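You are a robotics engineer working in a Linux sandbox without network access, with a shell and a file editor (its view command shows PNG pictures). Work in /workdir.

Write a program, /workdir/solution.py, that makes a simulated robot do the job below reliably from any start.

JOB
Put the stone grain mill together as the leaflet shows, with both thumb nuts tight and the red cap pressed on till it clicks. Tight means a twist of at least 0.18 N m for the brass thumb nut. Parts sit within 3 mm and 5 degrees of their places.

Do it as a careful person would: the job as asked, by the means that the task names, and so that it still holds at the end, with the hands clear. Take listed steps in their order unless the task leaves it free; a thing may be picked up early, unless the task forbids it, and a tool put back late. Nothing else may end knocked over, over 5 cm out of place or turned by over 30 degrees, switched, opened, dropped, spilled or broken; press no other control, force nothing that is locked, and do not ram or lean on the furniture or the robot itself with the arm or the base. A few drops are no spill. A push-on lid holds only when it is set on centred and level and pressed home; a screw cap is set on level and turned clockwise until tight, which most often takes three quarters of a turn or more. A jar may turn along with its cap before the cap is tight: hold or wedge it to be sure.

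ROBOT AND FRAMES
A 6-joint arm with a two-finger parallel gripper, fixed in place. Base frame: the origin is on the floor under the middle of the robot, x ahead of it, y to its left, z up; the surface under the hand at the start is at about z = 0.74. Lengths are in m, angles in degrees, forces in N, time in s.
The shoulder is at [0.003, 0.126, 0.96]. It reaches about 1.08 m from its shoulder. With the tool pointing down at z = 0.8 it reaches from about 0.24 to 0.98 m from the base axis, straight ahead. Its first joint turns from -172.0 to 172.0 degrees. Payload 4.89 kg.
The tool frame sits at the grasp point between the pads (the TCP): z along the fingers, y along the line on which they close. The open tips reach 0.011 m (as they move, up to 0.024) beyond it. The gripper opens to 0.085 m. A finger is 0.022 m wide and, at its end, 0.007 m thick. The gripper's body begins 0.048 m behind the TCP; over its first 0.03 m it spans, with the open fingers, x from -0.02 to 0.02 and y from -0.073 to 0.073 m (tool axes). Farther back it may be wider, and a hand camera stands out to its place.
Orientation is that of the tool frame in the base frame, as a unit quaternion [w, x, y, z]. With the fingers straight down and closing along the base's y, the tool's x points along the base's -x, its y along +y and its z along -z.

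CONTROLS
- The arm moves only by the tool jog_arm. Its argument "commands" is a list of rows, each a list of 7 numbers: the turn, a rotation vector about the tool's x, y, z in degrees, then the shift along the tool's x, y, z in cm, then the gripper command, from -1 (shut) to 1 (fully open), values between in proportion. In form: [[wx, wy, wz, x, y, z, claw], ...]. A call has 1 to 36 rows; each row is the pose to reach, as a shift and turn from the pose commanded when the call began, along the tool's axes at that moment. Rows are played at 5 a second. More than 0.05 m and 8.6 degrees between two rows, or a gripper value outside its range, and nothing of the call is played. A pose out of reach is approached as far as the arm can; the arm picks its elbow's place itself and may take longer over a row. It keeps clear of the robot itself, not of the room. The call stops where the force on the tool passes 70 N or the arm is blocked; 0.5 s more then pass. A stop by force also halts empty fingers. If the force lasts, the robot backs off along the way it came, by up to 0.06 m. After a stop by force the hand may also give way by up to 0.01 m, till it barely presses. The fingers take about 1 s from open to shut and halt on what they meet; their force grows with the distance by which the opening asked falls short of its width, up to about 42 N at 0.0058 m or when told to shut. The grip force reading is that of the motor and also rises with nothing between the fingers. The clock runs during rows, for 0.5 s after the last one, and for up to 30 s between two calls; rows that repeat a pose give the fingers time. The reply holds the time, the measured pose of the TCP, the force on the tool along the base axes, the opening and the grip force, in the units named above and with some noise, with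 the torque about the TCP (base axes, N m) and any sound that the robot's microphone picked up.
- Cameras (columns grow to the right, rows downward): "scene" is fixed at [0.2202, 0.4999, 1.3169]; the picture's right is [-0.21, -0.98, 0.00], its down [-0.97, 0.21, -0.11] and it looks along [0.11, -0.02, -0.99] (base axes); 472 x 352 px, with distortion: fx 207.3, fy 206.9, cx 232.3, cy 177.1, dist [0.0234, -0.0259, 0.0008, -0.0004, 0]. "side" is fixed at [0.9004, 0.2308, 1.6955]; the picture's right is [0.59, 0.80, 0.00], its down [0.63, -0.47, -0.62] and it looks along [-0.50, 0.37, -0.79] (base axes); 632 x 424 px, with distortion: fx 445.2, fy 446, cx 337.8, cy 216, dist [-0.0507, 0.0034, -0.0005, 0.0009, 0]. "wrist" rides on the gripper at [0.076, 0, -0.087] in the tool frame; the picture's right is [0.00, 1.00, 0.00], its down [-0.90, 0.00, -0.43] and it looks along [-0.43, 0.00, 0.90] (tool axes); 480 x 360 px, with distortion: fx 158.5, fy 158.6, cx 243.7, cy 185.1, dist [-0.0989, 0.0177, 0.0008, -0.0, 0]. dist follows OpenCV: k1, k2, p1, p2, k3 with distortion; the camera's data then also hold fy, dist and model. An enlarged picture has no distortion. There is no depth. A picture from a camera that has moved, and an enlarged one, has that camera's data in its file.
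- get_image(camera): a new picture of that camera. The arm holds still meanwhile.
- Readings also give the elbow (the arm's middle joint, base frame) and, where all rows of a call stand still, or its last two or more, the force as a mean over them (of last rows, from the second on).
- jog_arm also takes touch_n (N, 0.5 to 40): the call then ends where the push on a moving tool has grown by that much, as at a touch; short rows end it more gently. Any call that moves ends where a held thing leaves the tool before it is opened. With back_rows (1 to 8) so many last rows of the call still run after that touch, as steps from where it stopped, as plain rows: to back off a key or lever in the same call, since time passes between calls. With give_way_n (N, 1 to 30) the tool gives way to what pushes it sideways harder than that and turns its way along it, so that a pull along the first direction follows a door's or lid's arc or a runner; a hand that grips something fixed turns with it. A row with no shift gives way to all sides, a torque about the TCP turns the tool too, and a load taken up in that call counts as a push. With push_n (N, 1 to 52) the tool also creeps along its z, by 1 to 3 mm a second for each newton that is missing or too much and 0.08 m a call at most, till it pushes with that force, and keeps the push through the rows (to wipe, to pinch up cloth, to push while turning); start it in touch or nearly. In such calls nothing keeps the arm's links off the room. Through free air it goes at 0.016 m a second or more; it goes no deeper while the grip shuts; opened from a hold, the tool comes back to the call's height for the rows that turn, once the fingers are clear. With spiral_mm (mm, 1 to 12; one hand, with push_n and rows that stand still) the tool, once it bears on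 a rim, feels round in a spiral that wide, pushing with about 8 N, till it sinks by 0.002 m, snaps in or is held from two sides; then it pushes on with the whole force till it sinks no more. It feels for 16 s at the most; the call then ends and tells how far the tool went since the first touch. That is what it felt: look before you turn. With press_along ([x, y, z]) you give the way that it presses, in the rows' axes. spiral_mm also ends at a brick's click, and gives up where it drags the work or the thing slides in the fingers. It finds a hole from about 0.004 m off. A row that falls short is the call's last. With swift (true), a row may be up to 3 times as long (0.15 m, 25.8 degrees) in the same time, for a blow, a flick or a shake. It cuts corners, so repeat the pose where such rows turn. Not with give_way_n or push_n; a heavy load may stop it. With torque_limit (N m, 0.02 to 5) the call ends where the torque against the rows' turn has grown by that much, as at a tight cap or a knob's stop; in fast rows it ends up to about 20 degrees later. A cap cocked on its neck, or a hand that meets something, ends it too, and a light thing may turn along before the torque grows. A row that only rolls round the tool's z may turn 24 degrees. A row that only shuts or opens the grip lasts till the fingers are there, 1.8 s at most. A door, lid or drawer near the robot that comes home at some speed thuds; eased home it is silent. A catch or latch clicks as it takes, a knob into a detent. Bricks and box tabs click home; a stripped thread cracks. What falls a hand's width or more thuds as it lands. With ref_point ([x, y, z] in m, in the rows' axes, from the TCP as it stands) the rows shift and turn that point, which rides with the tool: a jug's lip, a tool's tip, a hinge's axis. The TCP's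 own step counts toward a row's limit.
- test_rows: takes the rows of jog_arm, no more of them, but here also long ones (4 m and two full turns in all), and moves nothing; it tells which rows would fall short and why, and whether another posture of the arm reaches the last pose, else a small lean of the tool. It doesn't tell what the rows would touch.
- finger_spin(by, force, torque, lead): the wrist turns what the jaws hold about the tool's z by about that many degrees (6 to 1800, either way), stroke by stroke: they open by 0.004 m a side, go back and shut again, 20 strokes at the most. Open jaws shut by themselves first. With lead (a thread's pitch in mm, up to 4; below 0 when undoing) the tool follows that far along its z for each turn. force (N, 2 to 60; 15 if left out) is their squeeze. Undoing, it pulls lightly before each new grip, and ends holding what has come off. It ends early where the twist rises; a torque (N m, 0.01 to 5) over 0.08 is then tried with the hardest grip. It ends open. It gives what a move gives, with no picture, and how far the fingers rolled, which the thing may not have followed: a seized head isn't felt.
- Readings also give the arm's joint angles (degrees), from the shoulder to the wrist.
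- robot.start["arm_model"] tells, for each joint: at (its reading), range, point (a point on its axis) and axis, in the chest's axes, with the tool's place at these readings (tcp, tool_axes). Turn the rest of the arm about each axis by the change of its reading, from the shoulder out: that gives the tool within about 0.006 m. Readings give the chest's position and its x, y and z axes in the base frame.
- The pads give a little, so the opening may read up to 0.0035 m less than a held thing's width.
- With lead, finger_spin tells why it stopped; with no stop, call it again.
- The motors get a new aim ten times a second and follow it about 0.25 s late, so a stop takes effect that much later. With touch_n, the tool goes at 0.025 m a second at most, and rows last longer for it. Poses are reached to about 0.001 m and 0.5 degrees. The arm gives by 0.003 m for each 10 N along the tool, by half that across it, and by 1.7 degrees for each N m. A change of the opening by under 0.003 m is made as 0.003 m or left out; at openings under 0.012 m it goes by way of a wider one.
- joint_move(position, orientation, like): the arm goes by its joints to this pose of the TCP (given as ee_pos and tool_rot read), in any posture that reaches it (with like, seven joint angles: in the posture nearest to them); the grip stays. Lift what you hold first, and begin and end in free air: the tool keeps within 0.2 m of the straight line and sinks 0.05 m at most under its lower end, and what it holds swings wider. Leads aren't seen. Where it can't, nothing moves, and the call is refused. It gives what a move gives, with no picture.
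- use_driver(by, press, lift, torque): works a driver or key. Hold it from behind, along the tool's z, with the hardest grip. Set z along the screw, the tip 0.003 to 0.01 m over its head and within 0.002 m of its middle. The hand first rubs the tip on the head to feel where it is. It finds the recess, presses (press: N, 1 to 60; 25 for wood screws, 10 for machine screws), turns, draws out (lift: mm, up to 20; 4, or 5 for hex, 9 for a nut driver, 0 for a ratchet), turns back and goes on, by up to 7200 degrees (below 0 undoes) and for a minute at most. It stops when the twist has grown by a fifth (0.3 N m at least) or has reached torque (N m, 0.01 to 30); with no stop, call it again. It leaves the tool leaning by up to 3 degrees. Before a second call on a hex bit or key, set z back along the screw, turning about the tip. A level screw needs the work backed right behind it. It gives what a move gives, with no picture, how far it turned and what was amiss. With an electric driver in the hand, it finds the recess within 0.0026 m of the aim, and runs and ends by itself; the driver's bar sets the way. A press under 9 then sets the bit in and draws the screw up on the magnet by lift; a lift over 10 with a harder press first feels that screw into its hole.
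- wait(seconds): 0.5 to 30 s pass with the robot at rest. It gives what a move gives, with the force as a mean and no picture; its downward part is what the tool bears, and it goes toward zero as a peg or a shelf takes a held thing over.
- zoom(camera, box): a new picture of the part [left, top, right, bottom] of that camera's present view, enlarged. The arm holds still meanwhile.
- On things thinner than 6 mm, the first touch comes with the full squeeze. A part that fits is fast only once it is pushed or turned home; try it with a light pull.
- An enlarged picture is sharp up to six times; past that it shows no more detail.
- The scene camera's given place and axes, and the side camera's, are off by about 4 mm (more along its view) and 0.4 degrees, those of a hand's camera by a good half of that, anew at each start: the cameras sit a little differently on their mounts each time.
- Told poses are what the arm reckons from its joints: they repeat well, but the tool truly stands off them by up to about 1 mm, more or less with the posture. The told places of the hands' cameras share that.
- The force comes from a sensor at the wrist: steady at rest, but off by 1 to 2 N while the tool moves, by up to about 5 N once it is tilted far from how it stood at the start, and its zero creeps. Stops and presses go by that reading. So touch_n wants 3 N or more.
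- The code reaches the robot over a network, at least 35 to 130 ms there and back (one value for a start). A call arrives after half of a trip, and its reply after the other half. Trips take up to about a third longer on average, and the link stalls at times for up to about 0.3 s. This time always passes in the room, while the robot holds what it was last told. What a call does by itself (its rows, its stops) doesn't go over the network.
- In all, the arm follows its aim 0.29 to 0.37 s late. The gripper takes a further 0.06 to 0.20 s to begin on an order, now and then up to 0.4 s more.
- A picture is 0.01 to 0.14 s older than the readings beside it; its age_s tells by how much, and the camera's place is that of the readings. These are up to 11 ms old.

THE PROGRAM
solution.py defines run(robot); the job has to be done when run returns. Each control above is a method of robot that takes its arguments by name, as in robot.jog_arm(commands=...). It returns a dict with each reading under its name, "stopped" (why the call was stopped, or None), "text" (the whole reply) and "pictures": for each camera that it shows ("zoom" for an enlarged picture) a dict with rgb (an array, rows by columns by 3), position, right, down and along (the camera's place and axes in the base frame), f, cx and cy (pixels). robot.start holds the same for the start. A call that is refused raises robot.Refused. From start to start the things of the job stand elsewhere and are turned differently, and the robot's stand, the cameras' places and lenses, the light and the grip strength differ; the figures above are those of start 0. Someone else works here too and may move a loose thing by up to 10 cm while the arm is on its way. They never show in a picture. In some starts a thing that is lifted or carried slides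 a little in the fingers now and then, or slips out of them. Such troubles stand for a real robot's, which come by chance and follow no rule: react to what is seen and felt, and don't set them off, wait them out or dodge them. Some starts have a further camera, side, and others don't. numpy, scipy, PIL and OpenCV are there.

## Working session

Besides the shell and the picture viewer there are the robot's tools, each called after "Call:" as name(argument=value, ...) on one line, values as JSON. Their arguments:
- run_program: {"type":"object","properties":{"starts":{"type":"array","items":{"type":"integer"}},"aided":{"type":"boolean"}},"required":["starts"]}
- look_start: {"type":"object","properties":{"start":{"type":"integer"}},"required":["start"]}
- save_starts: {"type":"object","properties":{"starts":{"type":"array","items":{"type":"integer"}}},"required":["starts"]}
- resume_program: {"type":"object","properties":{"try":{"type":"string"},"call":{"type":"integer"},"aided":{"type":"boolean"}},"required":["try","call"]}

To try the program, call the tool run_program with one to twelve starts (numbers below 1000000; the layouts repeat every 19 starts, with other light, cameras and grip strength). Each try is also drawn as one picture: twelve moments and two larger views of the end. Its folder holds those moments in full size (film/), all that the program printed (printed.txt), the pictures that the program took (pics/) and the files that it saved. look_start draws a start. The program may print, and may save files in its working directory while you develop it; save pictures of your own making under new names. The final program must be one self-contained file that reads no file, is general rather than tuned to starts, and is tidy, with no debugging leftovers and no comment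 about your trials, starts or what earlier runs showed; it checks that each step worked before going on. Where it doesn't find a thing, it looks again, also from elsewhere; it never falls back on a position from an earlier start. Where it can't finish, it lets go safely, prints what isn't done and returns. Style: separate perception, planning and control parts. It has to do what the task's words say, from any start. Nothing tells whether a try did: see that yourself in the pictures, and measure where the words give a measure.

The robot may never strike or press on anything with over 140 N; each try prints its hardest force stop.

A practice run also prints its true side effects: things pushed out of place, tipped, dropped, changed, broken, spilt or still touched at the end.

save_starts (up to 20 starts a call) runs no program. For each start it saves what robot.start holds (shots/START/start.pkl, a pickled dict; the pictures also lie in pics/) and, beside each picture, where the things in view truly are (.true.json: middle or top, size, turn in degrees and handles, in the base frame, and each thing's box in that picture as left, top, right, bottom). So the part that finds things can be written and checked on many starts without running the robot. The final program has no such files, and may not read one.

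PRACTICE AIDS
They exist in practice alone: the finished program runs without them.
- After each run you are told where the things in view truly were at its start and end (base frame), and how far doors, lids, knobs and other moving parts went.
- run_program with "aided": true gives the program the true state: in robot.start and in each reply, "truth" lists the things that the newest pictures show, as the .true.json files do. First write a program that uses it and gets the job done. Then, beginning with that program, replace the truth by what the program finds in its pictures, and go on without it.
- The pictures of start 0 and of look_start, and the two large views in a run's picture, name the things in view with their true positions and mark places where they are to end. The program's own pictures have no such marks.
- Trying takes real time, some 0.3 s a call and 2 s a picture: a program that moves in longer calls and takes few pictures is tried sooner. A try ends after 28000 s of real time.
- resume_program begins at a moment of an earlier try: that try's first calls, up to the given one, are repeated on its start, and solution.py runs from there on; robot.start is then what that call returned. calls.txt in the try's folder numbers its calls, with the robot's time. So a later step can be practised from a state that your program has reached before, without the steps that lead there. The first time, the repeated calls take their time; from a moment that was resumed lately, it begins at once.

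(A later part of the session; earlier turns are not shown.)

```bash
cd /workdir; for s in 78 82 88 91 92; do echo == $s; awk '/^do \[.flour/{p=1} /^do \[.bronze/{p=0} p' runs/027_start$s/log.txt | cut -c1-220 | grep -v "^    see\|review" ; done
```

```text
== 78
do ['flour catcher'] #32 t=73
shift_stand [] #32 t=73
pick ['flour catcher'] #37 t=106
    in hand  d [-0.56  0.11 -0.3  -0.33  0.6   0.01] true-believed [ 0.78 -0.49 -0.04] tilt 0/0.7
  held flour catcher hold 0 w 68.0 lean -8 F [-0.04  0.74 -1.07]
place ['flour catcher'] #51 t=128
    in hand  d [ 0.07 -0.12  0.03 -0.16 -0.17 -0.24] true-believed [ 0.8  -0.22  0.48] tilt 1/0.3
  trim err [-0.15 -0.38  0.42] [ 0.07  0.04 -0.18]
    #63 jog_ar [3] touch at[   0.12 -102.96    8.7 ] F=[-0.8  2.  -1.5] T=[-0.36 -0.11  0.01] w=68.0 
!!! SETBACK the flour catcher doesn't go in #63
do ['flour catcher'] #65 t=159
place ['flour catcher'] #71 t=168
    in hand  d [ 0.21  0.13  0.29  0.08 -0.39  0.2 ] true-believed [ 0.72 -0.46 -0.2 ] tilt 0/0.5
  trim err [-0.14 -0.2  -0.18] [-0.2   0.16 -0.01]
inspect ['flour catcher'] #81 t=193
  INSPECT flour catcher [ -0.53 -37.91  -0.09   0.05   0.02   0.01]
  TRUE flour catcher [  0. -72.  26.] foot 8 yaw 0.0 tilt 0 | stand [0.33, 0.57, 0.851] 0.0
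push_drawer ['flour catcher'] #86 t=197
inspect ['flour catcher'] #92 t=214
  INSPECT flour catcher [-0.06  0.65 -0.01 -0.   -0.    0.06]
  TRUE flour catcher [  0. -34.  26.] foot 8 yaw 0.0 tilt 0 | stand [0.33, 0.57, 0.851] 0.0
== 82
do ['flour catcher'] #31 t=65
shift_stand [] #31 t=65
pick ['casing'] #31 t=65
    in hand  d [ 0.28  0.48  0.03 -0.23 -0.13  0.14] true-believed [ 0.61 -1.09 -0.22] tilt 0/0.3
  held casing hold 0 w 9.6 lean -0 F [-0.11  0.25 -1.7 ]
set_down [] #42 t=110
    in hand  d [ 0.03  0.07 -0.05 -0.12 -0.1  -0.06] true-believed [-0.09 -0.52  0.03] tilt 0/0.3
  trim err [-0.06  0.22  0.18] [-0.21  0.35  0.05]
  LOWER casing gap -0.1 in stand [-151.95   20.01   -0.56] yaw 99.7 tilt 0.4 F [ 0.29 -1.1   2.59]
pick ['flour catcher'] #59 t=148
    in hand  d [-0.65  0.1   0.35 -0.31 -1.49  0.2 ] true-believed [ 0.12 -0.53  0.52] tilt 0/1.6
  held flour catcher hold 0 w 67.9 lean -8 F [-0.17 -0.28 -1.32]
place ['flour catcher'] #70 t=166
    in hand  d [-0.67 -0.07  0.31  0.15 -0.38  0.17] true-believed [-0.26 -1.    0.58] tilt 2/0.5
  trim err [-0.18  0.37  0.22] [-0.18  0.06 -0.04]
    #82 jog_ar [3] touch at[ -0.04 -83.12   9.23] F=[-0.9 -0.3 -1. ] T=[ 0.05 -0.11 -0.01] w=67.9 
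!!! SETBACK the flour catcher doesn't go in #82
do ['flour catcher'] #84 t=199
place ['flour catcher'] #89 t=206
    in hand  d [-0.21  0.06  0.23 -0.01 -0.09 -0.05] true-believed [ 1.12 -0.92  0.26] tilt 1/0.3
  trim err [ 0.12  0.55 -0.05] [-0.1   0.22  0.1 ]
    #101 jog_ar [3] touch at[  0.32 -69.71   9.24] F=[-1.1  0.  -3. ] T=[-0.02 -0.11  0.01] w=67.9 
inspect ['flour catcher'] #103 t=239
    improved flour catcher e0.62 p0.16 s0.58 d[-0.05 -1.53 -0.05  0.01 -0.01  0.14]
  INSPECT flour catcher [  0.36 -48.85  -0.1    0.05  -0.02   0.94]
  TRUE flour catcher [  0.5 -81.4  25. ] foot 5 yaw 1.0 tilt 3 | stand [0.553, 0.512, 0.851] 65.0
push_drawer ['flour catcher'] #108 t=243
inspect ['flour catcher'] #114 t=262
  INSPECT flour catcher [ 0.3   0.38  0.01 -0.02  0.01 -0.2 ]
  TRUE flour catcher [  0.4 -34.   26. ] foot 8 yaw 0.0 tilt 0 | stand [0.553, 0.512, 0.851] 65.0
== 88
do ['flour catcher'] #29 t=57
shift_stand [] #29 t=57
pick ['flour catcher'] #34 t=89
    in hand  d [-0.99  0.11 -0.11  0.23 -0.95  0.36] true-believed [ 0.42  0.74 -0.46] tilt 0/1.2
  held flour catcher hold 0 w 68.0 lean -16 F [-0.1   0.35 -0.87]
place ['flour catcher'] #47 t=112
    in hand  d [-0.68 -0.07  0.1   0.31 -0.56  0.48] true-believed [ 0.66 -0.08 -0.06] tilt 1/0.8
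  trim err [ 0.34  0.24 -0.  ] [ 0.21  0.22 -0.21]
    #57 jog_ar [3] touch at[   0.39 -102.45    9.31] F=[ 1.3  0.1 -1.1] T=[-0.01  0.12  0.  ] w=68.0 
!!! SETBACK the flour catcher doesn't go in #57
do ['flour catcher'] #59 t=143
place ['flour catcher'] #65 t=152
    in hand  d [-0.65 -0.07  0.1   0.06 -0.39 -0.01] true-believed [ 1.51  0.39 -0.32] tilt 2/0.4
  trim err [ 0.07  0.21 -0.06] [0.19 0.02 0.14]
    #75 jog_ar [3] touch at[  0.19 -93.97   9.24] F=[ 1.4 -0.3  0.3] T=[ 0.08  0.09 -0.01] w=68.0 
!!! SETBACK the flour catcher doesn't go in #75
do ['flour catcher'] #77 t=177
put_away [] #77 t=177
set_down [] #77 t=177
    in hand  d [ 0.22  0.07  0.18 -0.28  1.27 -0.67] true-believed [ 1.59 -0.18 -1.58] tilt 2/1.1
  trim err [ 0.05  0.2  -0.26] [ 0.16  0.   -0.06]
  LOWER flour catcher gap -0.8 in stand [   8.98 -249.05   -1.07] yaw 3.7 tilt 0.5 F [ 0.03 -0.15  3.07]
shift_stand [] #86 t=193
pick ['flour catcher'] #92 t=200
    in hand  d [-0.7  -0.1   0.05 -0.05 -0.28 -0.27] true-believed [ 0.13 -0.25 -1.04] tilt 0/0.1
  held flour catcher hold 0 w 68.0 lean -15 F [ 0.2  -0.5  -0.84]
place ['flour catcher'] #106 t=221
    in hand  d [-0.16  0.1   0.08 -0.05 -0.27  0.21] true-believed [ 0.61  0.21 -1.19] tilt 0/0.7
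  trim err [ 0.62  0.84 -0.47] [ 0.11 -0.06 -0.4 ]
    #118 jog_ar [3] touch at[ -0.82 -67.59   8.66] F=[ 0.7  0.4 -1.1] T=[-0.05  0.03 -0.02] w=68.0 
inspect ['flour catcher'] #120 t=252
  INSPECT flour catcher [ -0.41 -44.41  -0.06  -0.    -0.02   0.03]
  TRUE flour catcher [ -0.5 -79.2  26. ] foot 5 yaw 0.0 tilt 3 | stand [0.268, 0.789, 0.851] -4.0
push_drawer ['flour catcher'] #125 t=255
inspect ['flour catcher'] #131 t=272
  INSPECT flour catcher [-0.14  0.01 -0.01  0.02  0.   -0.02]
  TRUE flour catcher [ -0.6 -34.1  26. ] foot 8 yaw 1.0 tilt 0 | stand [0.268, 0.789, 0.851] -4.0
== 91
do ['flour catcher'] #31 t=61
shift_stand [] #31 t=61
pick ['sleeve'] #31 t=61
    in hand  d [ 0.15  0.24  0.04 -0.21  0.1  -0.01] true-believed [-0.65  0.14  1.02] tilt 0/0.2
  held sleeve hold 0 w 18.0 lean -1 F [ 0.33 -0.67  1.28]
set_down [] #44 t=111
    in hand  d [-0.04  0.04  0.01  0.52 -0.14  0.01] true-believed [-0.59 -0.12  1.4 ] tilt 0/0.2
  trim err [ 0.13 -0.25 -0.16] [-0.19  0.07 -0.2 ]
    #52 jog_ar [5] touch at[-137.24  -99.06    0.8 ] F=[ 0.9 -0.3  0.4] T=[0.05 0.12 0.  ] w=18.0 
  LOWER sleeve gap 0.7 in stand [-137.24  -99.06    0.8 ] yaw 60.2 tilt 0.2 F [ 0.9 -0.3  0.4]
pick ['flour catcher'] #60 t=135
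    in hand  d [-0.25  0.32  0.04 -0.19 -1.03  0.07] true-believed [-0.53 -0.08  0.35] tilt 0/1.1
  held flour catcher hold 0 w 68.0 lean -0 F [ 0.73 -0.43 -0.15]
place ['flour catcher'] #74 t=157
    in hand  d [-0.22 -0.06  0.18 -0.09  1.8  -0.29] true-believed [ 0.37 -0.05  1.  ] tilt 4/2.1
  trim err [-0.12 -0.36 -0.28] [-0.27  0.26 -0.15]
    #84 jog_ar [3] touch at[   0.15 -106.11    8.91] F=[ 0.7 -1.4  0.3] T=[ 0.02  0.12 -0.03] w=68.0 
!!! SETBACK the flour catcher doesn't go in #84
do ['flour catcher'] #86 t=184
place ['flour catcher'] #92 t=194
    in hand  d [-0.09  0.01  0.19 -0.05  0.44  0.06] true-believed [ 0.51 -0.15  0.31] tilt 2/0.7
  trim err [-0.28  0.19  0.03] [ 0.18  0.13 -0.02]
    #101 jog_ar [3] touch at[  0.22 -95.64   8.49] F=[ 0.3 -0.5 -0.1] T=[0.07 0.1  0.03] w=68.0 
!!! SETBACK the flour catcher doesn't go in #101
do ['flour catcher'] #103 t=218
put_away [] #103 t=218
set_down [] #103 t=218
    in hand  d [-0.03 -0.16  0.14 -0.19 -0.31 -0.06] true-believed [0.03 0.3  0.21] tilt 1/0.2
  trim err [-0.52 -0.29  0.38] [ 0.11 -0.14 -0.08]
    #112 jog_ar [5] touch at[-229.54 -187.66   -0.38] F=[ 1.48 -2.45  5.99] T=[0.09 0.24 0.04] w=68.0 
  LOWER flour catcher gap -0.1 in stand [-229.74 -187.46   -0.15] yaw 0.0 tilt 0.6 F [ 1.48 -2.45  5.99]
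shift_stand [] #114 t=238
pick ['flour catcher'] #120 t=246
    in hand  d [-0.15  0.1   0.07 -0.06 -0.74 -0.09] true-believed [ 0.36 -0.16 -0.08] tilt 0/0.9
  held flour catcher hold 0 w 68.0 lean -0 F [ 0.25 -0.83 -0.4 ]
place ['flour catcher'] #132 t=267
    in hand  d [-0.07  0.13  0.04 -0.23 -0.44 -0.08] true-believed [ 0.54 -0.51  0.39] tilt 1/0.4
  trim err [ 0.38  0.5  -0.35] [ 0.08  0.25 -0.16]
inspect ['flour catcher'] #146 t=299
  INSPECT flour catcher [ -0.74 -37.41  -0.06   0.05   0.01   0.21]
  TRUE flour catcher [ -1. -72.  26.] foot 8 yaw 0.0 tilt 0 | stand [0.38, 0.627, 0.851] 0.0
push_drawer ['flour catcher'] #151 t=303
inspect ['flour catcher'] #157 t=319
  INSPECT flour catcher [-0.47  1.02  0.01 -0.02 -0.   -0.12]
  TRUE flour catcher [ -1. -34.  26.] foot 8 yaw 0.0 tilt 0 | stand [0.38, 0.627, 0.851] 0.0
== 92
do ['flour catcher'] #31 t=68
shift_stand [] #31 t=68
pick ['flour catcher'] #36 t=102
    in hand  d [-0.27  0.07  0.06  0.12 -0.17 -0.06] true-believed [ 1.12 -1.    0.02] tilt 0/0.4
  held flour catcher hold 0 w 68.1 lean -8 F [ 0.22 -0.02 -1.5 ]
place ['flour catcher'] #48 t=125
    in hand  d [-0.09  0.21  0.06  0.06 -0.03  0.14] true-believed [ 1.2  -0.25  0.35] tilt 0/0.4
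  trim err [-0.33 -0.13 -0.08] [-0.3  -0.32 -0.11]
    #58 jog_ar [3] touch at[   0.14 -103.2     8.79] F=[-0.8  0.4 -0.9] T=[-0.08 -0.06  0.03] w=68.1 
!!! SETBACK the flour catcher doesn't go in #58
do ['flour catcher'] #60 t=155
place ['flour catcher'] #66 t=164
    in hand  d [-0.06 -0.02  0.04 -0.03  0.07  0.09] true-believed [1.1  0.4  0.56] tilt 1/0.1
  trim err [0.01 0.28 0.16] [0.09 0.1  0.14]
inspect ['flour catcher'] #77 t=192
  INSPECT flour catcher [ -0.41 -38.3   -0.08   0.05   0.     0.11]
  TRUE flour catcher [  0. -73.  26.] foot 8 yaw 0.0 tilt 0 | stand [0.38, 0.62, 0.851] 0.0
push_drawer ['flour catcher'] #82 t=196
inspect ['flour catcher'] #88 t=213
  INSPECT flour catcher [-0.14  0.01 -0.06 -0.03  0.   -0.04]
  TRUE flour catcher [  0. -35.  26.] foot 8 yaw 0.0 tilt 0 | stand [0.38, 0.62, 0.851] 0.0
```

```bash
cd /workdir; grep -h -c . runs/027_start*/log.txt | tr '\n' ' '; echo; grep -E "SETBACK|END|SHORT|STILL|Not done|SLID" runs/027_start*/log.txt | cut -c1-200 | sed 's/runs.027_//; s/.log.txt//' | grep -v "doesn't go in"; echo; grep -E "TRUE|INSPECT" runs/027_start91/log.txt | cut -c1-150 | sed -n 5,16p; cat runs/027_start91/printed.txt | tail -20
```

```text
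431 375 362 402 365 389 437 379 369 423 383 390 
start77:!!! SETBACK the flour catcher isn't where it was #64
start77:    in hand SLID d [ 0.02  0.05  3.41  0.3  -0.36  0.07] true-believed [-0.85  0.39 -0.01] tilt 1/0.4
start77:  SHORT 745 12 [-0.29  0.18 -8.74  0.25 -0.24 -0.  ] t: 1794.2 | ee_pos: [0.472, 0.6705, 0.9911] | tool_rot: [-0.007, 0.718, -0.696, -0.003] | ft_force: [0.4, -0.4, 14.3] | me
start77:  SHORT 746 3 [-0.25  0.09 -4.91  0.16 -0.16 -0.  ] t: 1795.5 | ee_pos: [0.4721, 0.6705, 0.9911] | tool_rot: [-0.006, 0.718, -0.696, -0.003] | ft_force: [0.1, -0.4, 9.1] | mea
start77:  SHORT 747 5 [-0.05  0.19 -4.91  0.08 -0.24 -0.  ] t: 1797.7 | ee_pos: [0.472, 0.6703, 0.9911] | tool_rot: [-0.006, 0.718, -0.696, -0.004] | ft_force: [-0.1, 0.1, -0.7] | mea
start77:  SHORT 748 6 [-0.23 -0.19  4.8  -0.09  0.57 -0.  ] t: 1799.6 | ee_pos: [0.4722, 0.6706, 1.0363] | tool_rot: [-0.002, 0.718, -0.696, -0.001] | ft_force: [-0.2, 0.3, -0.1] | me
start77:END real 1573 s, cpu 108, sim 1806 s, calls 754
start78:END real 1365 s, cpu 110, sim 1580 s, calls 662
start79:END real 1399 s, cpu 103, sim 1586 s, calls 643
start82:  SHORT 235 3 [ 3.18 -0.1  -0.38 -0.14  0.28  0.05] t: 479.6 | ee_pos: [0.2218, 0.331, 0.8359] | tool_rot: [-0.408, 0.082, 0.909, 0.037] | ft_force: [-0.5, 0.5, -0.1] | mean f
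start82:!!! SETBACK the part has slipped out of the fingers #284
start82:    in hand SLID d [-0.23 -0.71  0.25  0.58  0.72  0.2 ] true-believed [1.3  0.49 1.05] tilt 2/0.8
start82:  SHORT 708 12 [ 0.57 -0.66 -7.13  0.21 -0.14  0.13] t: 1682.2 | ee_pos: [0.552, 0.5117, 0.9904] | tool_rot: [-0.001, 0.99, -0.138, 0.001] | ft_force: [-1.6, -1.4, 13.7] | mea
start82:  SHORT 709 3 [ 0.26 -0.58 -3.53  0.21 -0.14  0.13] t: 1683.5 | ee_pos: [0.5517, 0.5117, 0.9904] | tool_rot: [-0.001, 0.99, -0.138, 0.001] | ft_force: [0.5, -1.3, 6.7] | mean 
start82:  SHORT 710 5 [ 0.2  -0.46 -3.53  0.21 -0.14  0.13] t: 1686.1 | ee_pos: [0.5516, 0.5116, 0.9904] | tool_rot: [-0.001, 0.99, -0.138, 0.001] | ft_force: [-0.5, -0.4, -1.6] | mea
start82:  SHORT 711 6 [ 0.19 -0.05  3.8  -0.    0.   -0.  ] t: 1688.0 | ee_pos: [0.5518, 0.5116, 1.0366] | tool_rot: [-0.001, 0.99, -0.138, 0.001] | ft_force: [-0.9, -0.7, -2.1] | mea
start82:END real 1451 s, cpu 119, sim 1695 s, calls 717
start83:    in hand SLID d [ 0.18 -1.37  0.89  1.98 -0.95 -0.14] true-believed [0.7  0.45 0.89] tilt 3/2.2
start83:END real 1360 s, cpu 107, sim 1581 s, calls 639
start84:  SHORT 8 34 [-4.15 -2.24 -1.42  0.17  0.1   0.13] t: 25.3 | ee_pos: [0.0973, 0.5791, 1.068] | tool_rot: [-0.058, -0.665, 0.742, -0.054] | ft_force: [0.2, 0.6, 0.3] | ft_torqu
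start84:  SHORT 9 5 [-4.13 -2.54 -1.02 -0.01  0.08  0.26] t: 27.1 | ee_pos: [0.0326, 0.5649, 1.0534] | tool_rot: [-0.056, -0.703, 0.707, -0.056] | ft_force: [0.2, 0.8, 0.1] | mean for
start84:END real 1319 s, cpu 110, sim 1665 s, calls 680
start88:    in hand SLID d [-0.85 -2.95 -1.42  1.37  1.34  1.06] true-believed [0.83 1.35 1.88] tilt 3/1.9
start88:  SHORT 592 35 [ 2.53 -2.85 -4.53 -0.41  0.35 -0.2 ] t: 1242.8 | ee_pos: [0.1996, 0.7893, 1.035] | tool_rot: [-0.002, -0.391, 0.92, -0.003] | ft_force: [0.5, 0.5, -0.4] | mean
start88:  SHORT 593 4 [ 2.25 -2.72 -4.4  -0.41  0.35 -0.2 ] t: 1245.2 | ee_pos: [0.1997, 0.7896, 1.0006] | tool_rot: [-0.002, -0.391, 0.92, -0.003] | ft_force: [0.0, 1.0, 0.2] | mean 
start88:!!! SETBACK there is no room to take the crank #684
start88:  SHORT 780 5 [-0.34  0.14  3.06  0.11  0.04 -0.  ] t: 1711.0 | ee_pos: [0.2683, 0.79, 0.9934] | tool_rot: [0.001, -0.312, 0.95, -0.004] | ft_force: [-0.1, 0.4, -0.1] | mean f
start88:END real 1444 s, cpu 106, sim 1719 s, calls 787
start89:END real 1374 s, cpu 113, sim 1662 s, calls 699
start90:!!! SETBACK the runner stone isn't where it was #243
start90:    in hand SLID d [ 0.32 -1.24  0.27  1.67 -0.38  1.  ] true-believed [-0.44  0.75  1.98] tilt 3/1.9
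start90:END real 1314 s, cpu 108, sim 1567 s, calls 667
start91:    in hand SLID d [ 0.11  0.7   5.78 -2.97 -3.15 -5.4 ] true-believed [0.06 0.05 0.48] tilt 4/4.3
start91:END real 1411 s, cpu 112, sim 1668 s, calls 748
start92:!!! SETBACK things aren't where they were #330
start92:    in hand SLID d [-0.5  -2.62 -0.41  1.7   0.01  0.83] true-believed [0.26 1.85 3.63] tilt 5/1.7
start92:END real 1362 s, cpu 112, sim 1611 s, calls 664
start94:    in hand SLID d [-0.03  1.97  0.19  0.21  0.43 -0.2 ] true-believed [-0.03  0.31  1.42] tilt 1/0.5
start94:END real 1337 s, cpu 105, sim 1651 s, calls 700

  INSPECT bronze bush [ 0.21  0.08 -0.16 -0.04 -0.03  0.34]
  TRUE bronze bush [ 0.  0. 61.] foot 48 yaw 35.0 tilt 0 | stand [0.38, 0.627, 0.851] 0.0
  INSPECT bed stone [-0.89 -0.43 -0.62  0.15 -0.14  0.47]
  TRUE flat-sided bed stone [-1. -1. 72.] foot 62 yaw 1.0 tilt 0 | stand [0.38, 0.627, 0.851] 0.0
  INSPECT spindle [-0.46 -0.06 -0.35 -0.04 -0.06 -0.71]
  TRUE steel spindle [ -1.  -1. 138.] foot 54 yaw 0.0 tilt 0 | stand [0.38, 0.627, 0.851] 0.0
  INSPECT white ring [-0.74 -0.54  0.74  1.24  0.14  0.07]
  TRUE white spacer ring [-1. -1. 78.] foot 74 yaw 16.0 tilt 0 | stand [0.38, 0.627, 0.851] 0.0
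  INSPECT runner stone [-0.14 -0.36  0.38  0.16  0.72 -0.  ]
  TRUE round runner stone [ 0. -1. 99.] foot 83 yaw 0.0 tilt 0 | stand [0.38, 0.627, 0.851] 0.0
  INSPECT casing [ 0.12 -1.28 -0.04 -0.69 -0.45 -0.47]
  TRUE beech casing [ 0. -1. 91.] foot 62 yaw 5.0 tilt 0 | stand [0.38, 0.627, 0.851] 0.0
!!! SETBACK the flour catcher doesn't go in #84
!!! SETBACK the flour catcher doesn't go in #101
END real 1411 s, cpu 112, sim 1668 s, calls 748
```

```bash
cd /workdir; cat src/e_scene.py
```

```text
# ======================================================================================
# Perception: what stands where
# ======================================================================================

class Thing:
    """Something in the room. Its pose is kept relative to what bears it: the room (None), the stand or the arm.

    A missing thing keeps the pose in which it was last known. One that has tumbled may lie anyhow.
    """

    def __init__(self, model):
        self.model, self.local, self.bearer, self.missing, self.tumbled = model, None, None, True, False

    @property
    def pose(self):
        return self.local if self.bearer is None else self.bearer.pose @ self.local

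    @property
    def middle(self):
        return carry(self.pose, self.model.body.middle)

    @property
    def skin(self):
        return carry(self.pose, self.model.body.skin(6 * MM))

    def put(self, pose, bearer=None):
        self.local, self.bearer, self.missing = pose if bearer is None else inv(bearer.pose) @ pose, bearer, False

    def lose(self):
        self.put(self.pose)
        self.missing, self.tumbled = True, self.model is not STAND


def solids_of(things):
    return [(thing.model.body, thing.pose) for thing in things]


class Find(namedtuple("Find", "model pose edges paint shown")):
    """A fitted pose, how well the pictures bear out its edges and its paints, and what share of it they show."""

    @property
    def sure(self):
        return self.edges > 0.5 and self.paint > 0.25 and self.shown > (0.1 if self.model is STAND else 0.2)

    @property
    def score(self):
        return np.nan_to_num(self.edges) + 0.3 * self.paint


def best_of(finds):
    return max(finds, key=lambda find: find.score)


def level_pivot(model, pose):
    """The frame in the middle of a model that has the room's axes."""
    return inv(pose) @ shift(*carry(pose, model.body.middle))


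def examine(model, pose, views, spreads, reach=0.0, pivot=None, others=()):
    """Fit a model with the first of the spreads, or with a later, looser one that does clearly better."""
    pivot = level_pivot(model, pose) if pivot is None else pivot
    best, support = None, np.nan
    for spread in spreads:
        fitted, edges = fit(model, pose, views, spread, reach, pivot, others)
        if best is None or edges > support + 0.025:
            best, support = fitted, edges
    shown = max(len(Sighting(view, model, best, others)) for view in views) / sum(len(edge[0]) for edge in model.edges)
    return Find(model, best, support, paint_support(model, best, views, others), shown)


def improve(find, views, spread, changes, pivot=None, others=()):
    """Fit anew after each of some changes to a find's pose, for as long as one of them does clearly better."""
    for _ in range(3):
        frame = level_pivot(find.model, find.pose) if pivot is None else pivot
        best = best_of([examine(find.model, find.pose @ frame @ change @ inv(frame), views, [spread], 3 * MM, pivot,
                                others) for change in changes])
        if best.score < find.score + 0.02 or best.shown < 0.6 * find.shown:
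            break
        find = best
    return find


class Grip:
    """Keeps track of how a part sits between the pads, where it may slide and swing."""

    FREE, CLOSE = leeway(2, 0.7, 4, 1, 5, 1), leeway(0.7, 0.7, 0.3, 0.4, 0.5, 0.7)
    SLIDES = [*[shift(z=z * MM) for z in (3, 7, 12)], *[turn("y", angle) for angle in (5, -5, 12, -12, 20, -20)]]

    def __init__(self, thing, tool, width):
        self.thing, self.seen, self.edges = thing, None, 0.0
        self.pinch = shift(z=tip_reach(width) - 5 * MM) @ turn("y", np.arcsin(-tool[2, 0]) / DEGREE)

    @property
    def sights(self):
        """The (point, radius) balls that have to be pictured."""
        if self.thing.model is SPINDLE:
            return [(carry(self.thing.pose, z * MM * UP), 30 * MM) for z in (14, 155)]
        return [(self.thing.middle, self.thing.model.body.radius + 10 * MM)]

    def update(self, views, others):
        """Correct the part's pose; whether it has slid since the last look. If it isn't seen, it has tumbled."""
        thing, pivot = self.thing, inv(self.thing.local) @ self.pinch
        tool, slid = thing.bearer.pose, False
        find = free = examine(thing.model, thing.pose, views, [self.FREE], 6 * MM, pivot, others)
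        if self.seen is not None:
            find = examine(thing.model, tool @ self.seen, views, [self.CLOSE], 0.0, pivot, others)
        if not find.edges > max(0.45, self.edges - 0.06, free.edges - 0.08):
            free = improve(free, views, self.FREE, self.SLIDES, pivot, others)
            find = find if find.edges > free.edges - 0.08 else free
        thing.tumbled = not find.edges > 0.38
        if thing.tumbled:
            return True
        if self.seen is not None:
            sightings = [Sighting(view, thing.model, find.pose) for view in views]
            slid = any(len(seen) and seen.apart(find.pose, tool @ self.seen) > 0.9 * MM for seen in sightings)
        if slid:
            thing.local = inv(tool) @ find.pose @ inv(self.seen) @ thing.local
        self.seen, self.edges = inv(tool) @ find.pose, find.edges
        thing.put(fit(thing.model, thing.pose, views, self.CLOSE, 2 * MM, pivot, others)[0], thing.bearer)
        return slid


class Scene:
    """The things of the job, as last seen."""

    RESTING = leeway(4, 4, 0.8, 0.3, 0.3, 5), leeway(4, 4, 4, 4, 4, 5)
    TWISTS = [turn("z", 4), turn("z", -4)]
    TILTS = [*[turn(axis, angle) for axis in "xy" for angle in (12, -12)], shift(z=6 * MM), shift(z=-6 * MM), *TWISTS]
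    # Turns by which a part may be mistaken from afar.
    LOOKALIKES = {SPINDLE: (22, 45, 67), RUNNER: range(15, 180, 15)}
    # Heights above the board, in mm, at which a fallen part is looked for: anywhere, and on the mill.
    LOW_LIFTS, HIGH_LIFTS = (0, -12, 10, 20, 32), (62, 72, 82, 101, 120, 132, 146, 166, 184)

    def __init__(self):
        self.camera = Camera()
        self.fixtures = self.board, self.table, self.leaflet = Thing(BOARD), Thing(TABLE), Thing(LEAFLET)
        self.board.local = shift(z=TABLE_HEIGHT + 11 * MM)
        self.stand, self.holder = Thing(STAND), Thing(HOLDER)
        self.parts = [Thing(model) for model in (DRAWER, BUSH, BED, SPINDLE, RING, RUNNER, CASING, HOPPER,
                                                 SLEEVE, SLEEVE, BRIDGE, NUT, NUT, CRANK, CAP)]
        self.drawer = self.parts[0]

    @property
    def ground(self):
        return self.board.pose[2, 3]

    @property
    def loose(self):
        """The things that stand by themselves, found or not."""
        return [thing for thing in (self.stand, self.holder, *self.parts) if thing.bearer is None]

    @property
    def missing(self):
        return [thing for thing in self.loose if thing.missing]

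    @property
    def mill(self):
        return [self.stand, *[part for part in self.parts if part.bearer is self.stand]]

    def fitted(self, model):
        return next(thing for thing in self.mill if thing.model is model)

    def standing(self, *without):
        """Everything with a known place that isn't in the hand."""
        return [thing for thing in (*self.fixtures, self.stand, self.holder, *self.parts)
                if thing.bearer in (None, self.stand) and not (thing.bearer or thing).missing and thing not in without]

    def hiding(self, *without):
        return solids_of(self.standing(self.board, self.table, *without))

    def find_board(self, views, base):
        """Look for the board all round the robot's base. Its y is made to point away from the robot."""
        mosaic = Mosaic(views, base[:2] - 1.1, base[:2] + 1.1, self.ground, cell=6 * MM)
        find = best_of([examine(BOARD, pose, views, [leeway(10, 10, 3, 0, 0, 3)], 10 * MM)
                        for pose in mosaic.likely_poses(BOARD, 0, 4)])
        if find.edges > 0.45 and find.paint > 0.3:
            self._set_board(max(BOARD.turned(find.pose), key=lambda pose: pose[:3, 1] @ (pose[:3, 3] - base)))

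    def _set_board(self, pose):
        self.board.put(pose)
        self.table.put(pose)

    def refit_board(self, views, z_spread):
        """Correct the board's pose, and take its colour as the measure for all others."""
        self._set_board(fit(BOARD, self.board.pose, views, leeway(8, 8, z_spread, 0, 0, 2), 10 * MM)[0])
        points = carry(self.board.pose, grid(spaced(-0.4, 0.4, 0.02), spaced(-0.15, 0.15, 0.02), [0]))
        colours = [view.sample(view.pixels(points))[view.shows(points)] for view in views]
        self.camera.board_colour = np.median(np.vstack(colours), axis=0)

    def find_leaflet(self, views):
        behind, yaw = carry(self.board.pose, np.array([0, 0.3, -7 * MM])), heading(self.board.pose)
        mosaic = Mosaic(views, behind[:2] - 0.7, behind[:2] + 0.7, behind[2], cell=5 * MM)
        find = best_of([examine(LEAFLET, pose, views, [leeway(12, 12, 2, 0, 0, 5)], 15 * MM)
                        for pose in mosaic.likely_poses(LEAFLET, 0, 12, (yaw - 40, yaw + 40))])
        if find.edges > 0.6:
            self.leaflet.put(find.pose)

    def calibrate(self, views):
        """Find the camera's true place, the stand's front and the board's height from views all round the stand."""
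        for reach in (8 * MM, 0.0):
            pose, _ = fit(STAND, self.stand.pose, views, leeway(6, 6, 6, 0.1, 0.1, 2), reach, camera=self.camera)
            find = best_of([examine(STAND, pose @ turn("z", yaw), views, [leeway(2, 2, 2, 0.1, 0.1, 1)])
                            for yaw in (0, 180)])
            self.stand.put(find.pose)
        if find.sure:
            self._set_board(shift(z=find.pose[2, 3] - self.ground) @ self.board.pose)
        self.stand.missing = not find.sure

    def search(self, views, things, near=None):
        """Look for missing things near a point, or all over the board."""
        corners = carry(self.board.pose, grid([-0.5, 0.5], [-0.22, 0.3], [0])) if near is None else [near]
        margin = 0.0 if near is None else 0.22
        patches = [(np.min(corners, axis=0) - margin, np.max(corners, axis=0) + margin, self.LOW_LIFTS)]
        if not self.stand.missing and any(thing.tumbled for thing in things):
            patches.append((self.stand.middle - 0.12, self.stand.middle + 0.12, self.HIGH_LIFTS))
        mosaics = [(Mosaic(views, low[:2], high[:2], self.ground), lifts) for low, high, lifts in patches]
        kinds = {thing.model: thing for thing in sorted(things, key=lambda thing: thing.tumbled)}
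        finds = [find for thing in kinds.values() for find in self._finds(thing, self._guesses(thing, mosaics), views)]
        for find in sorted(finds, key=lambda find: -find.score):
            wanted = [thing for thing in things if thing.missing and thing.model is find.model]
            if wanted and find.sure and self._is_possible(find):
                wanted[0].put(find.pose)

    def _guesses(self, thing, mosaics):
        """Poses in which a missing thing may be: where the mosaics suggest it, and where it was or has fallen."""
        model, poses = thing.model, []
        rests = range(len(model.rests)) if thing.tumbled or model is CRANK else [0]
        if model is SPINDLE and not self.holder.missing:
            poses += [self.holder.pose @ shift(z=4 * MM) @ turn("z", yaw) for yaw in (0, *self.LOOKALIKES[SPINDLE])]
        if thing.tumbled:
            poses += [pose for mosaic, lifts in mosaics for lift in lifts for rest in rests
                      for pose in mosaic.likely_poses(model, rest, 2 if lift else 5, lift=lift * MM)]
        elif not poses:
            poses += [pose for rest in rests for pose in mosaics[0][0].likely_poses(model, rest, 5)]
        if thing.local is None:
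            return poses
        if model is STAND:
            poses = [pose @ turn("z", 180 * (pose[:3, 0] @ thing.pose[:3, 0] < 0)) for pose in poses]
        heights = spaced(0, 0.23, 6 * MM) + self.ground - thing.pose[2, 3] if thing.tumbled else [0]
        return poses + [shift(z=height) @ thing.pose for height in heights]

    def _finds(self, thing, poses, views):
        def hiding(pose):
            borne = [(part.model.body, pose @ part.local) for part in self.parts if part.bearer is thing]
            return borne + self.hiding(self.holder)

        finds = [examine(thing.model, pose, views, self.RESTING, 4 * MM, others=hiding(pose)) for pose in poses]
        if thing.tumbled:
            likely = sorted((find for find in finds if find.shown > 0.2 and self._is_possible(find, 8 * MM)),
                            key=lambda find: -find.score)[:4]
            finds += [improve(find, views, self.RESTING[1], self.TILTS, others=hiding(None)) for find in likely]
        return finds

    def _is_possible(self, find, slack=0.0):
        """Whether a find rests on something and is clear of what is known; the holder's holes may take a part."""
        points, borne = carry(find.pose, find.model.body.skin(5 * MM)), False
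        for thing in self.standing():
            gaps = thing.model.body.distance(points, 0.02, thing.pose) + slack
            borne |= gaps.min() < 9 * MM + 2 * slack
            sunk = np.mean(gaps < (-5 * MM if thing in self.fixtures else 0)) > 0.03
            twin = norm(thing.middle - points.mean(axis=0)) < 8 * MM
            if (sunk or twin) and not (thing is self.holder and find.model in (SPINDLE, CRANK)):
                return False
        return borne

    def confirm(self, thing, views):
        """Correct the pose of a loose thing from close views; it counts as missing if they don't show it there."""
        model, others = thing.model, self.hiding(thing, self.holder)
        turns = [about(model.body.middle, turn("z", yaw)) for yaw in self.LOOKALIKES.get(model, ())]
        turns += [model.flip] if thing.tumbled and model in (BUSH, NUT, CAP) else []
        find = examine(model, thing.pose, views, self.RESTING, 6 * MM, others=others)
        if thing.tumbled or not find.edges > 0.56:
            find = improve(find, views, self.RESTING[1], self.TILTS if thing.tumbled else self.TWISTS, others=others)
        find = best_of([find, *[examine(model, find.pose @ change, views, self.RESTING, others=others)
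                                for change in turns]])
        thing.missing = not (find.edges > 0.5 and find.paint > 0.1)
        if not thing.missing:
            thing.put(find.pose)
        return not thing.missing

    def review(self, view, around):
        """Whether a view bears out the loose things near a point; any that it should show and doesn't is missing."""
        near = [thing for thing in self.loose
                if not thing.missing and norm((thing.middle - around)[:2]) < 0.22 and thing is not self.holder]
        for thing in near:
            find = examine(thing.model, thing.pose, [view], [leeway(2, 2, 1, 0.3, 0.3, 2)], 3 * MM,
                           others=self.hiding(thing, self.holder))
            thing.missing = find.shown > (0.15 if thing is self.stand else 0.4) and find.score < 0.42
        return not any(thing.missing for thing in near)

    def confirm_stand(self, wide, close):
        """Correct the stand's pose from a wide view and close ones; it counts as missing if they don't show it."""
        stand, spread = self.stand, leeway(3, 3, 0.5, 0.05, 0.05, 2)
        level, others = shift(*stand.pose[:2, 3], self.ground) @ turn("z", heading(stand.pose)), self.hiding(stand)
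        find = examine(STAND, level, [wide, *close], [spread], others=others)
        if not find.edges > 0.56:
            rough = examine(STAND, level, [wide], [leeway(6, 6, 0.5, 0.05, 0.05, 4)], 12 * MM, others=others)
            find = best_of([find, examine(STAND, rough.pose, [wide, *close], [spread], others=others)])
            find = improve(find, [wide, *close], spread, self.TWISTS, others=others)
        stand.missing = not find.edges > 0.4
        if not stand.missing:
            stand.put(find.pose)
        return not stand.missing

    def refine_guide(self, part, views):
        """Correct the pose of a fitted part within the play that it has."""
        spread = leeway(0.6, 0.6, 0.5, 0.3, 0.3, 4) if part.model is SPINDLE else leeway(0.7, 0.7, 0.5, 0.1, 0.1, 0)
        find = examine(part.model, part.pose, views, [spread], 4 * MM, SAME, self.hiding(part))
        if find.edges > 0.4:
            part.put(find.pose, self.stand)

    def find_fitted(self, part, views, way):
        """The best fit for a part on the mill, which is tried as it was left and shifted along its way in."""
        spread = leeway(0.4, 2, 0.1, 0.05, 0.05, 0.2) if part is self.drawer else leeway(1.5, 1.5, 2, 1, 1, 2)
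        others, shifts = self.hiding(part), [shift(*offset * MM * way) for offset in (4, -4, 10, -10)]
        find = examine(part.model, part.pose, views, [spread], 3 * MM, SAME, others)
        return improve(find, views, spread, shifts, SAME, others)
```

```bash
cd /workdir; head -c 1500 all_truth.txt; ls pics dev shots | head -120 | tr '\n' ' '
```

```text
START 0 [0.4307, 0.3146, 1.041] [-0.001, 0.0, 1.0, 0.0] [-0.0001, -0.0, 0.96] [24.3, -1.5, 0.0, 106.5, 105.0, 90.0, 24.3] ['scene', 'wrist', 'side'] [0.2202 0.4999 1.3169] [ 0.1082 -0.0233 -0.9939] (352, 472, 3) 207.3 (360, 480, 3) 158.5
    beech casing [0.52, 0.595, 0.781] [0.098, 0.098, 0.058] 0.0 0 [0.752, 0.81] {}
    beech mill stand [0.369, 0.494, 0.851] [0.17, 0.14, 0.198] 177.0 0 [0.752, 0.95] {}
    black crank [0.094, 0.62, 0.789] [0.113, 0.026, 0.07] 0.0 3 [0.752, 0.826] {}
    black sleeve [0.308, 0.382, 0.777] [0.018, 0.018, 0.05] 83.0 0 [0.752, 0.802] {}
    black sleeve [0.388, 0.593, 0.777] [0.018, 0.018, 0.05] 47.0 0 [0.752, 0.802] {}
    brass thumb nut [0.351, 0.353, 0.759] [0.028, 0.028, 0.015] 159.0 0 [0.752, 0.767] {}
    brass thumb nut [0.604, 0.499, 0.759] [0.028, 0.028, 0.015] 165.0 0 [0.752, 0.767] {}
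    bronze bush [0.223, 0.62, 0.765] [0.028, 0.028, 0.026] -113.0 0 [0.752, 0.778] {}
    copper hopper [0.691, 0.593, 0.778] [0.1, 0.098, 0.052] -80.0 0 [0.752, 0.804] {}
    dark bridge bar [0.547, 0.341, 0.758] [0.166, 0.028, 0.012] 179.0 0 [0.752, 0.764] {}
    flat-sided bed stone [-0.025, 0.505, 0.762] [0.072, 0.06, 0.02] 0.0 0 [0.752, 0.772] {}
    flour catcher [0.216, 0.361, 0.77] [0.068, 0.106, 0.036] 179.0 0 [0.752, 0.788] {}
    red spindle cap [0.511, 0.4, 0.759] [0.024, 0.024, 0.015] -58.0 0 [0.752, 0.767] {}
    round runner stone [0.09, 0.505, 0.768] [0.072, 0.072, 0.032] 0.0 0 [0.752, 0.784] {}
    steel spindle [-0.008, 0.62, 0.84] [dev: alib.py base.py build.sh cal2.pkl cal4.pkl cal_all.pkl dbg.py dims.py dims3.py ed.py fit0.py kin.py leaf_all.pkl lib.py log.py mosaic.py old_b_models.py resume.py scene0.pkl scene1.pkl scene10.pkl scene11.pkl scene12.pkl scene13.pkl scene14.pkl scene15.pkl scene16.pkl scene17.pkl scene18.pkl scene2.pkl scene3.pkl scene4.pkl scene5.pkl scene6.pkl scene7.pkl scene8.pkl scene9.pkl scenes.py sheet.py src_023 src_026 surveys.py t_board.py t_board2.py t_c1.py t_c2.py t_c3.py t_c4.py t_c5.py t_cal.py t_dims1.py t_dims2.py t_edges.py t_fallen.py t_fetch.py t_find.py t_grip.py t_hand.py t_hand2.py t_kin.py t_l.py t_leaf.py t_map.py t_nan.py t_ortho.py t_paint.py t_plan.py t_plan2.py t_plan3.py t_plan4.py t_scene.py t_show.py t_show2.py t_stand.py tab.py truths.py unsnap.py x1.py x2.py x3.py x4.py x5.py x6.py x7.py x8.py  pics:  shots: 0 1 10 11 12 13 14 15 16 17 18 2 3 4 5 6 7 8 9 
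```

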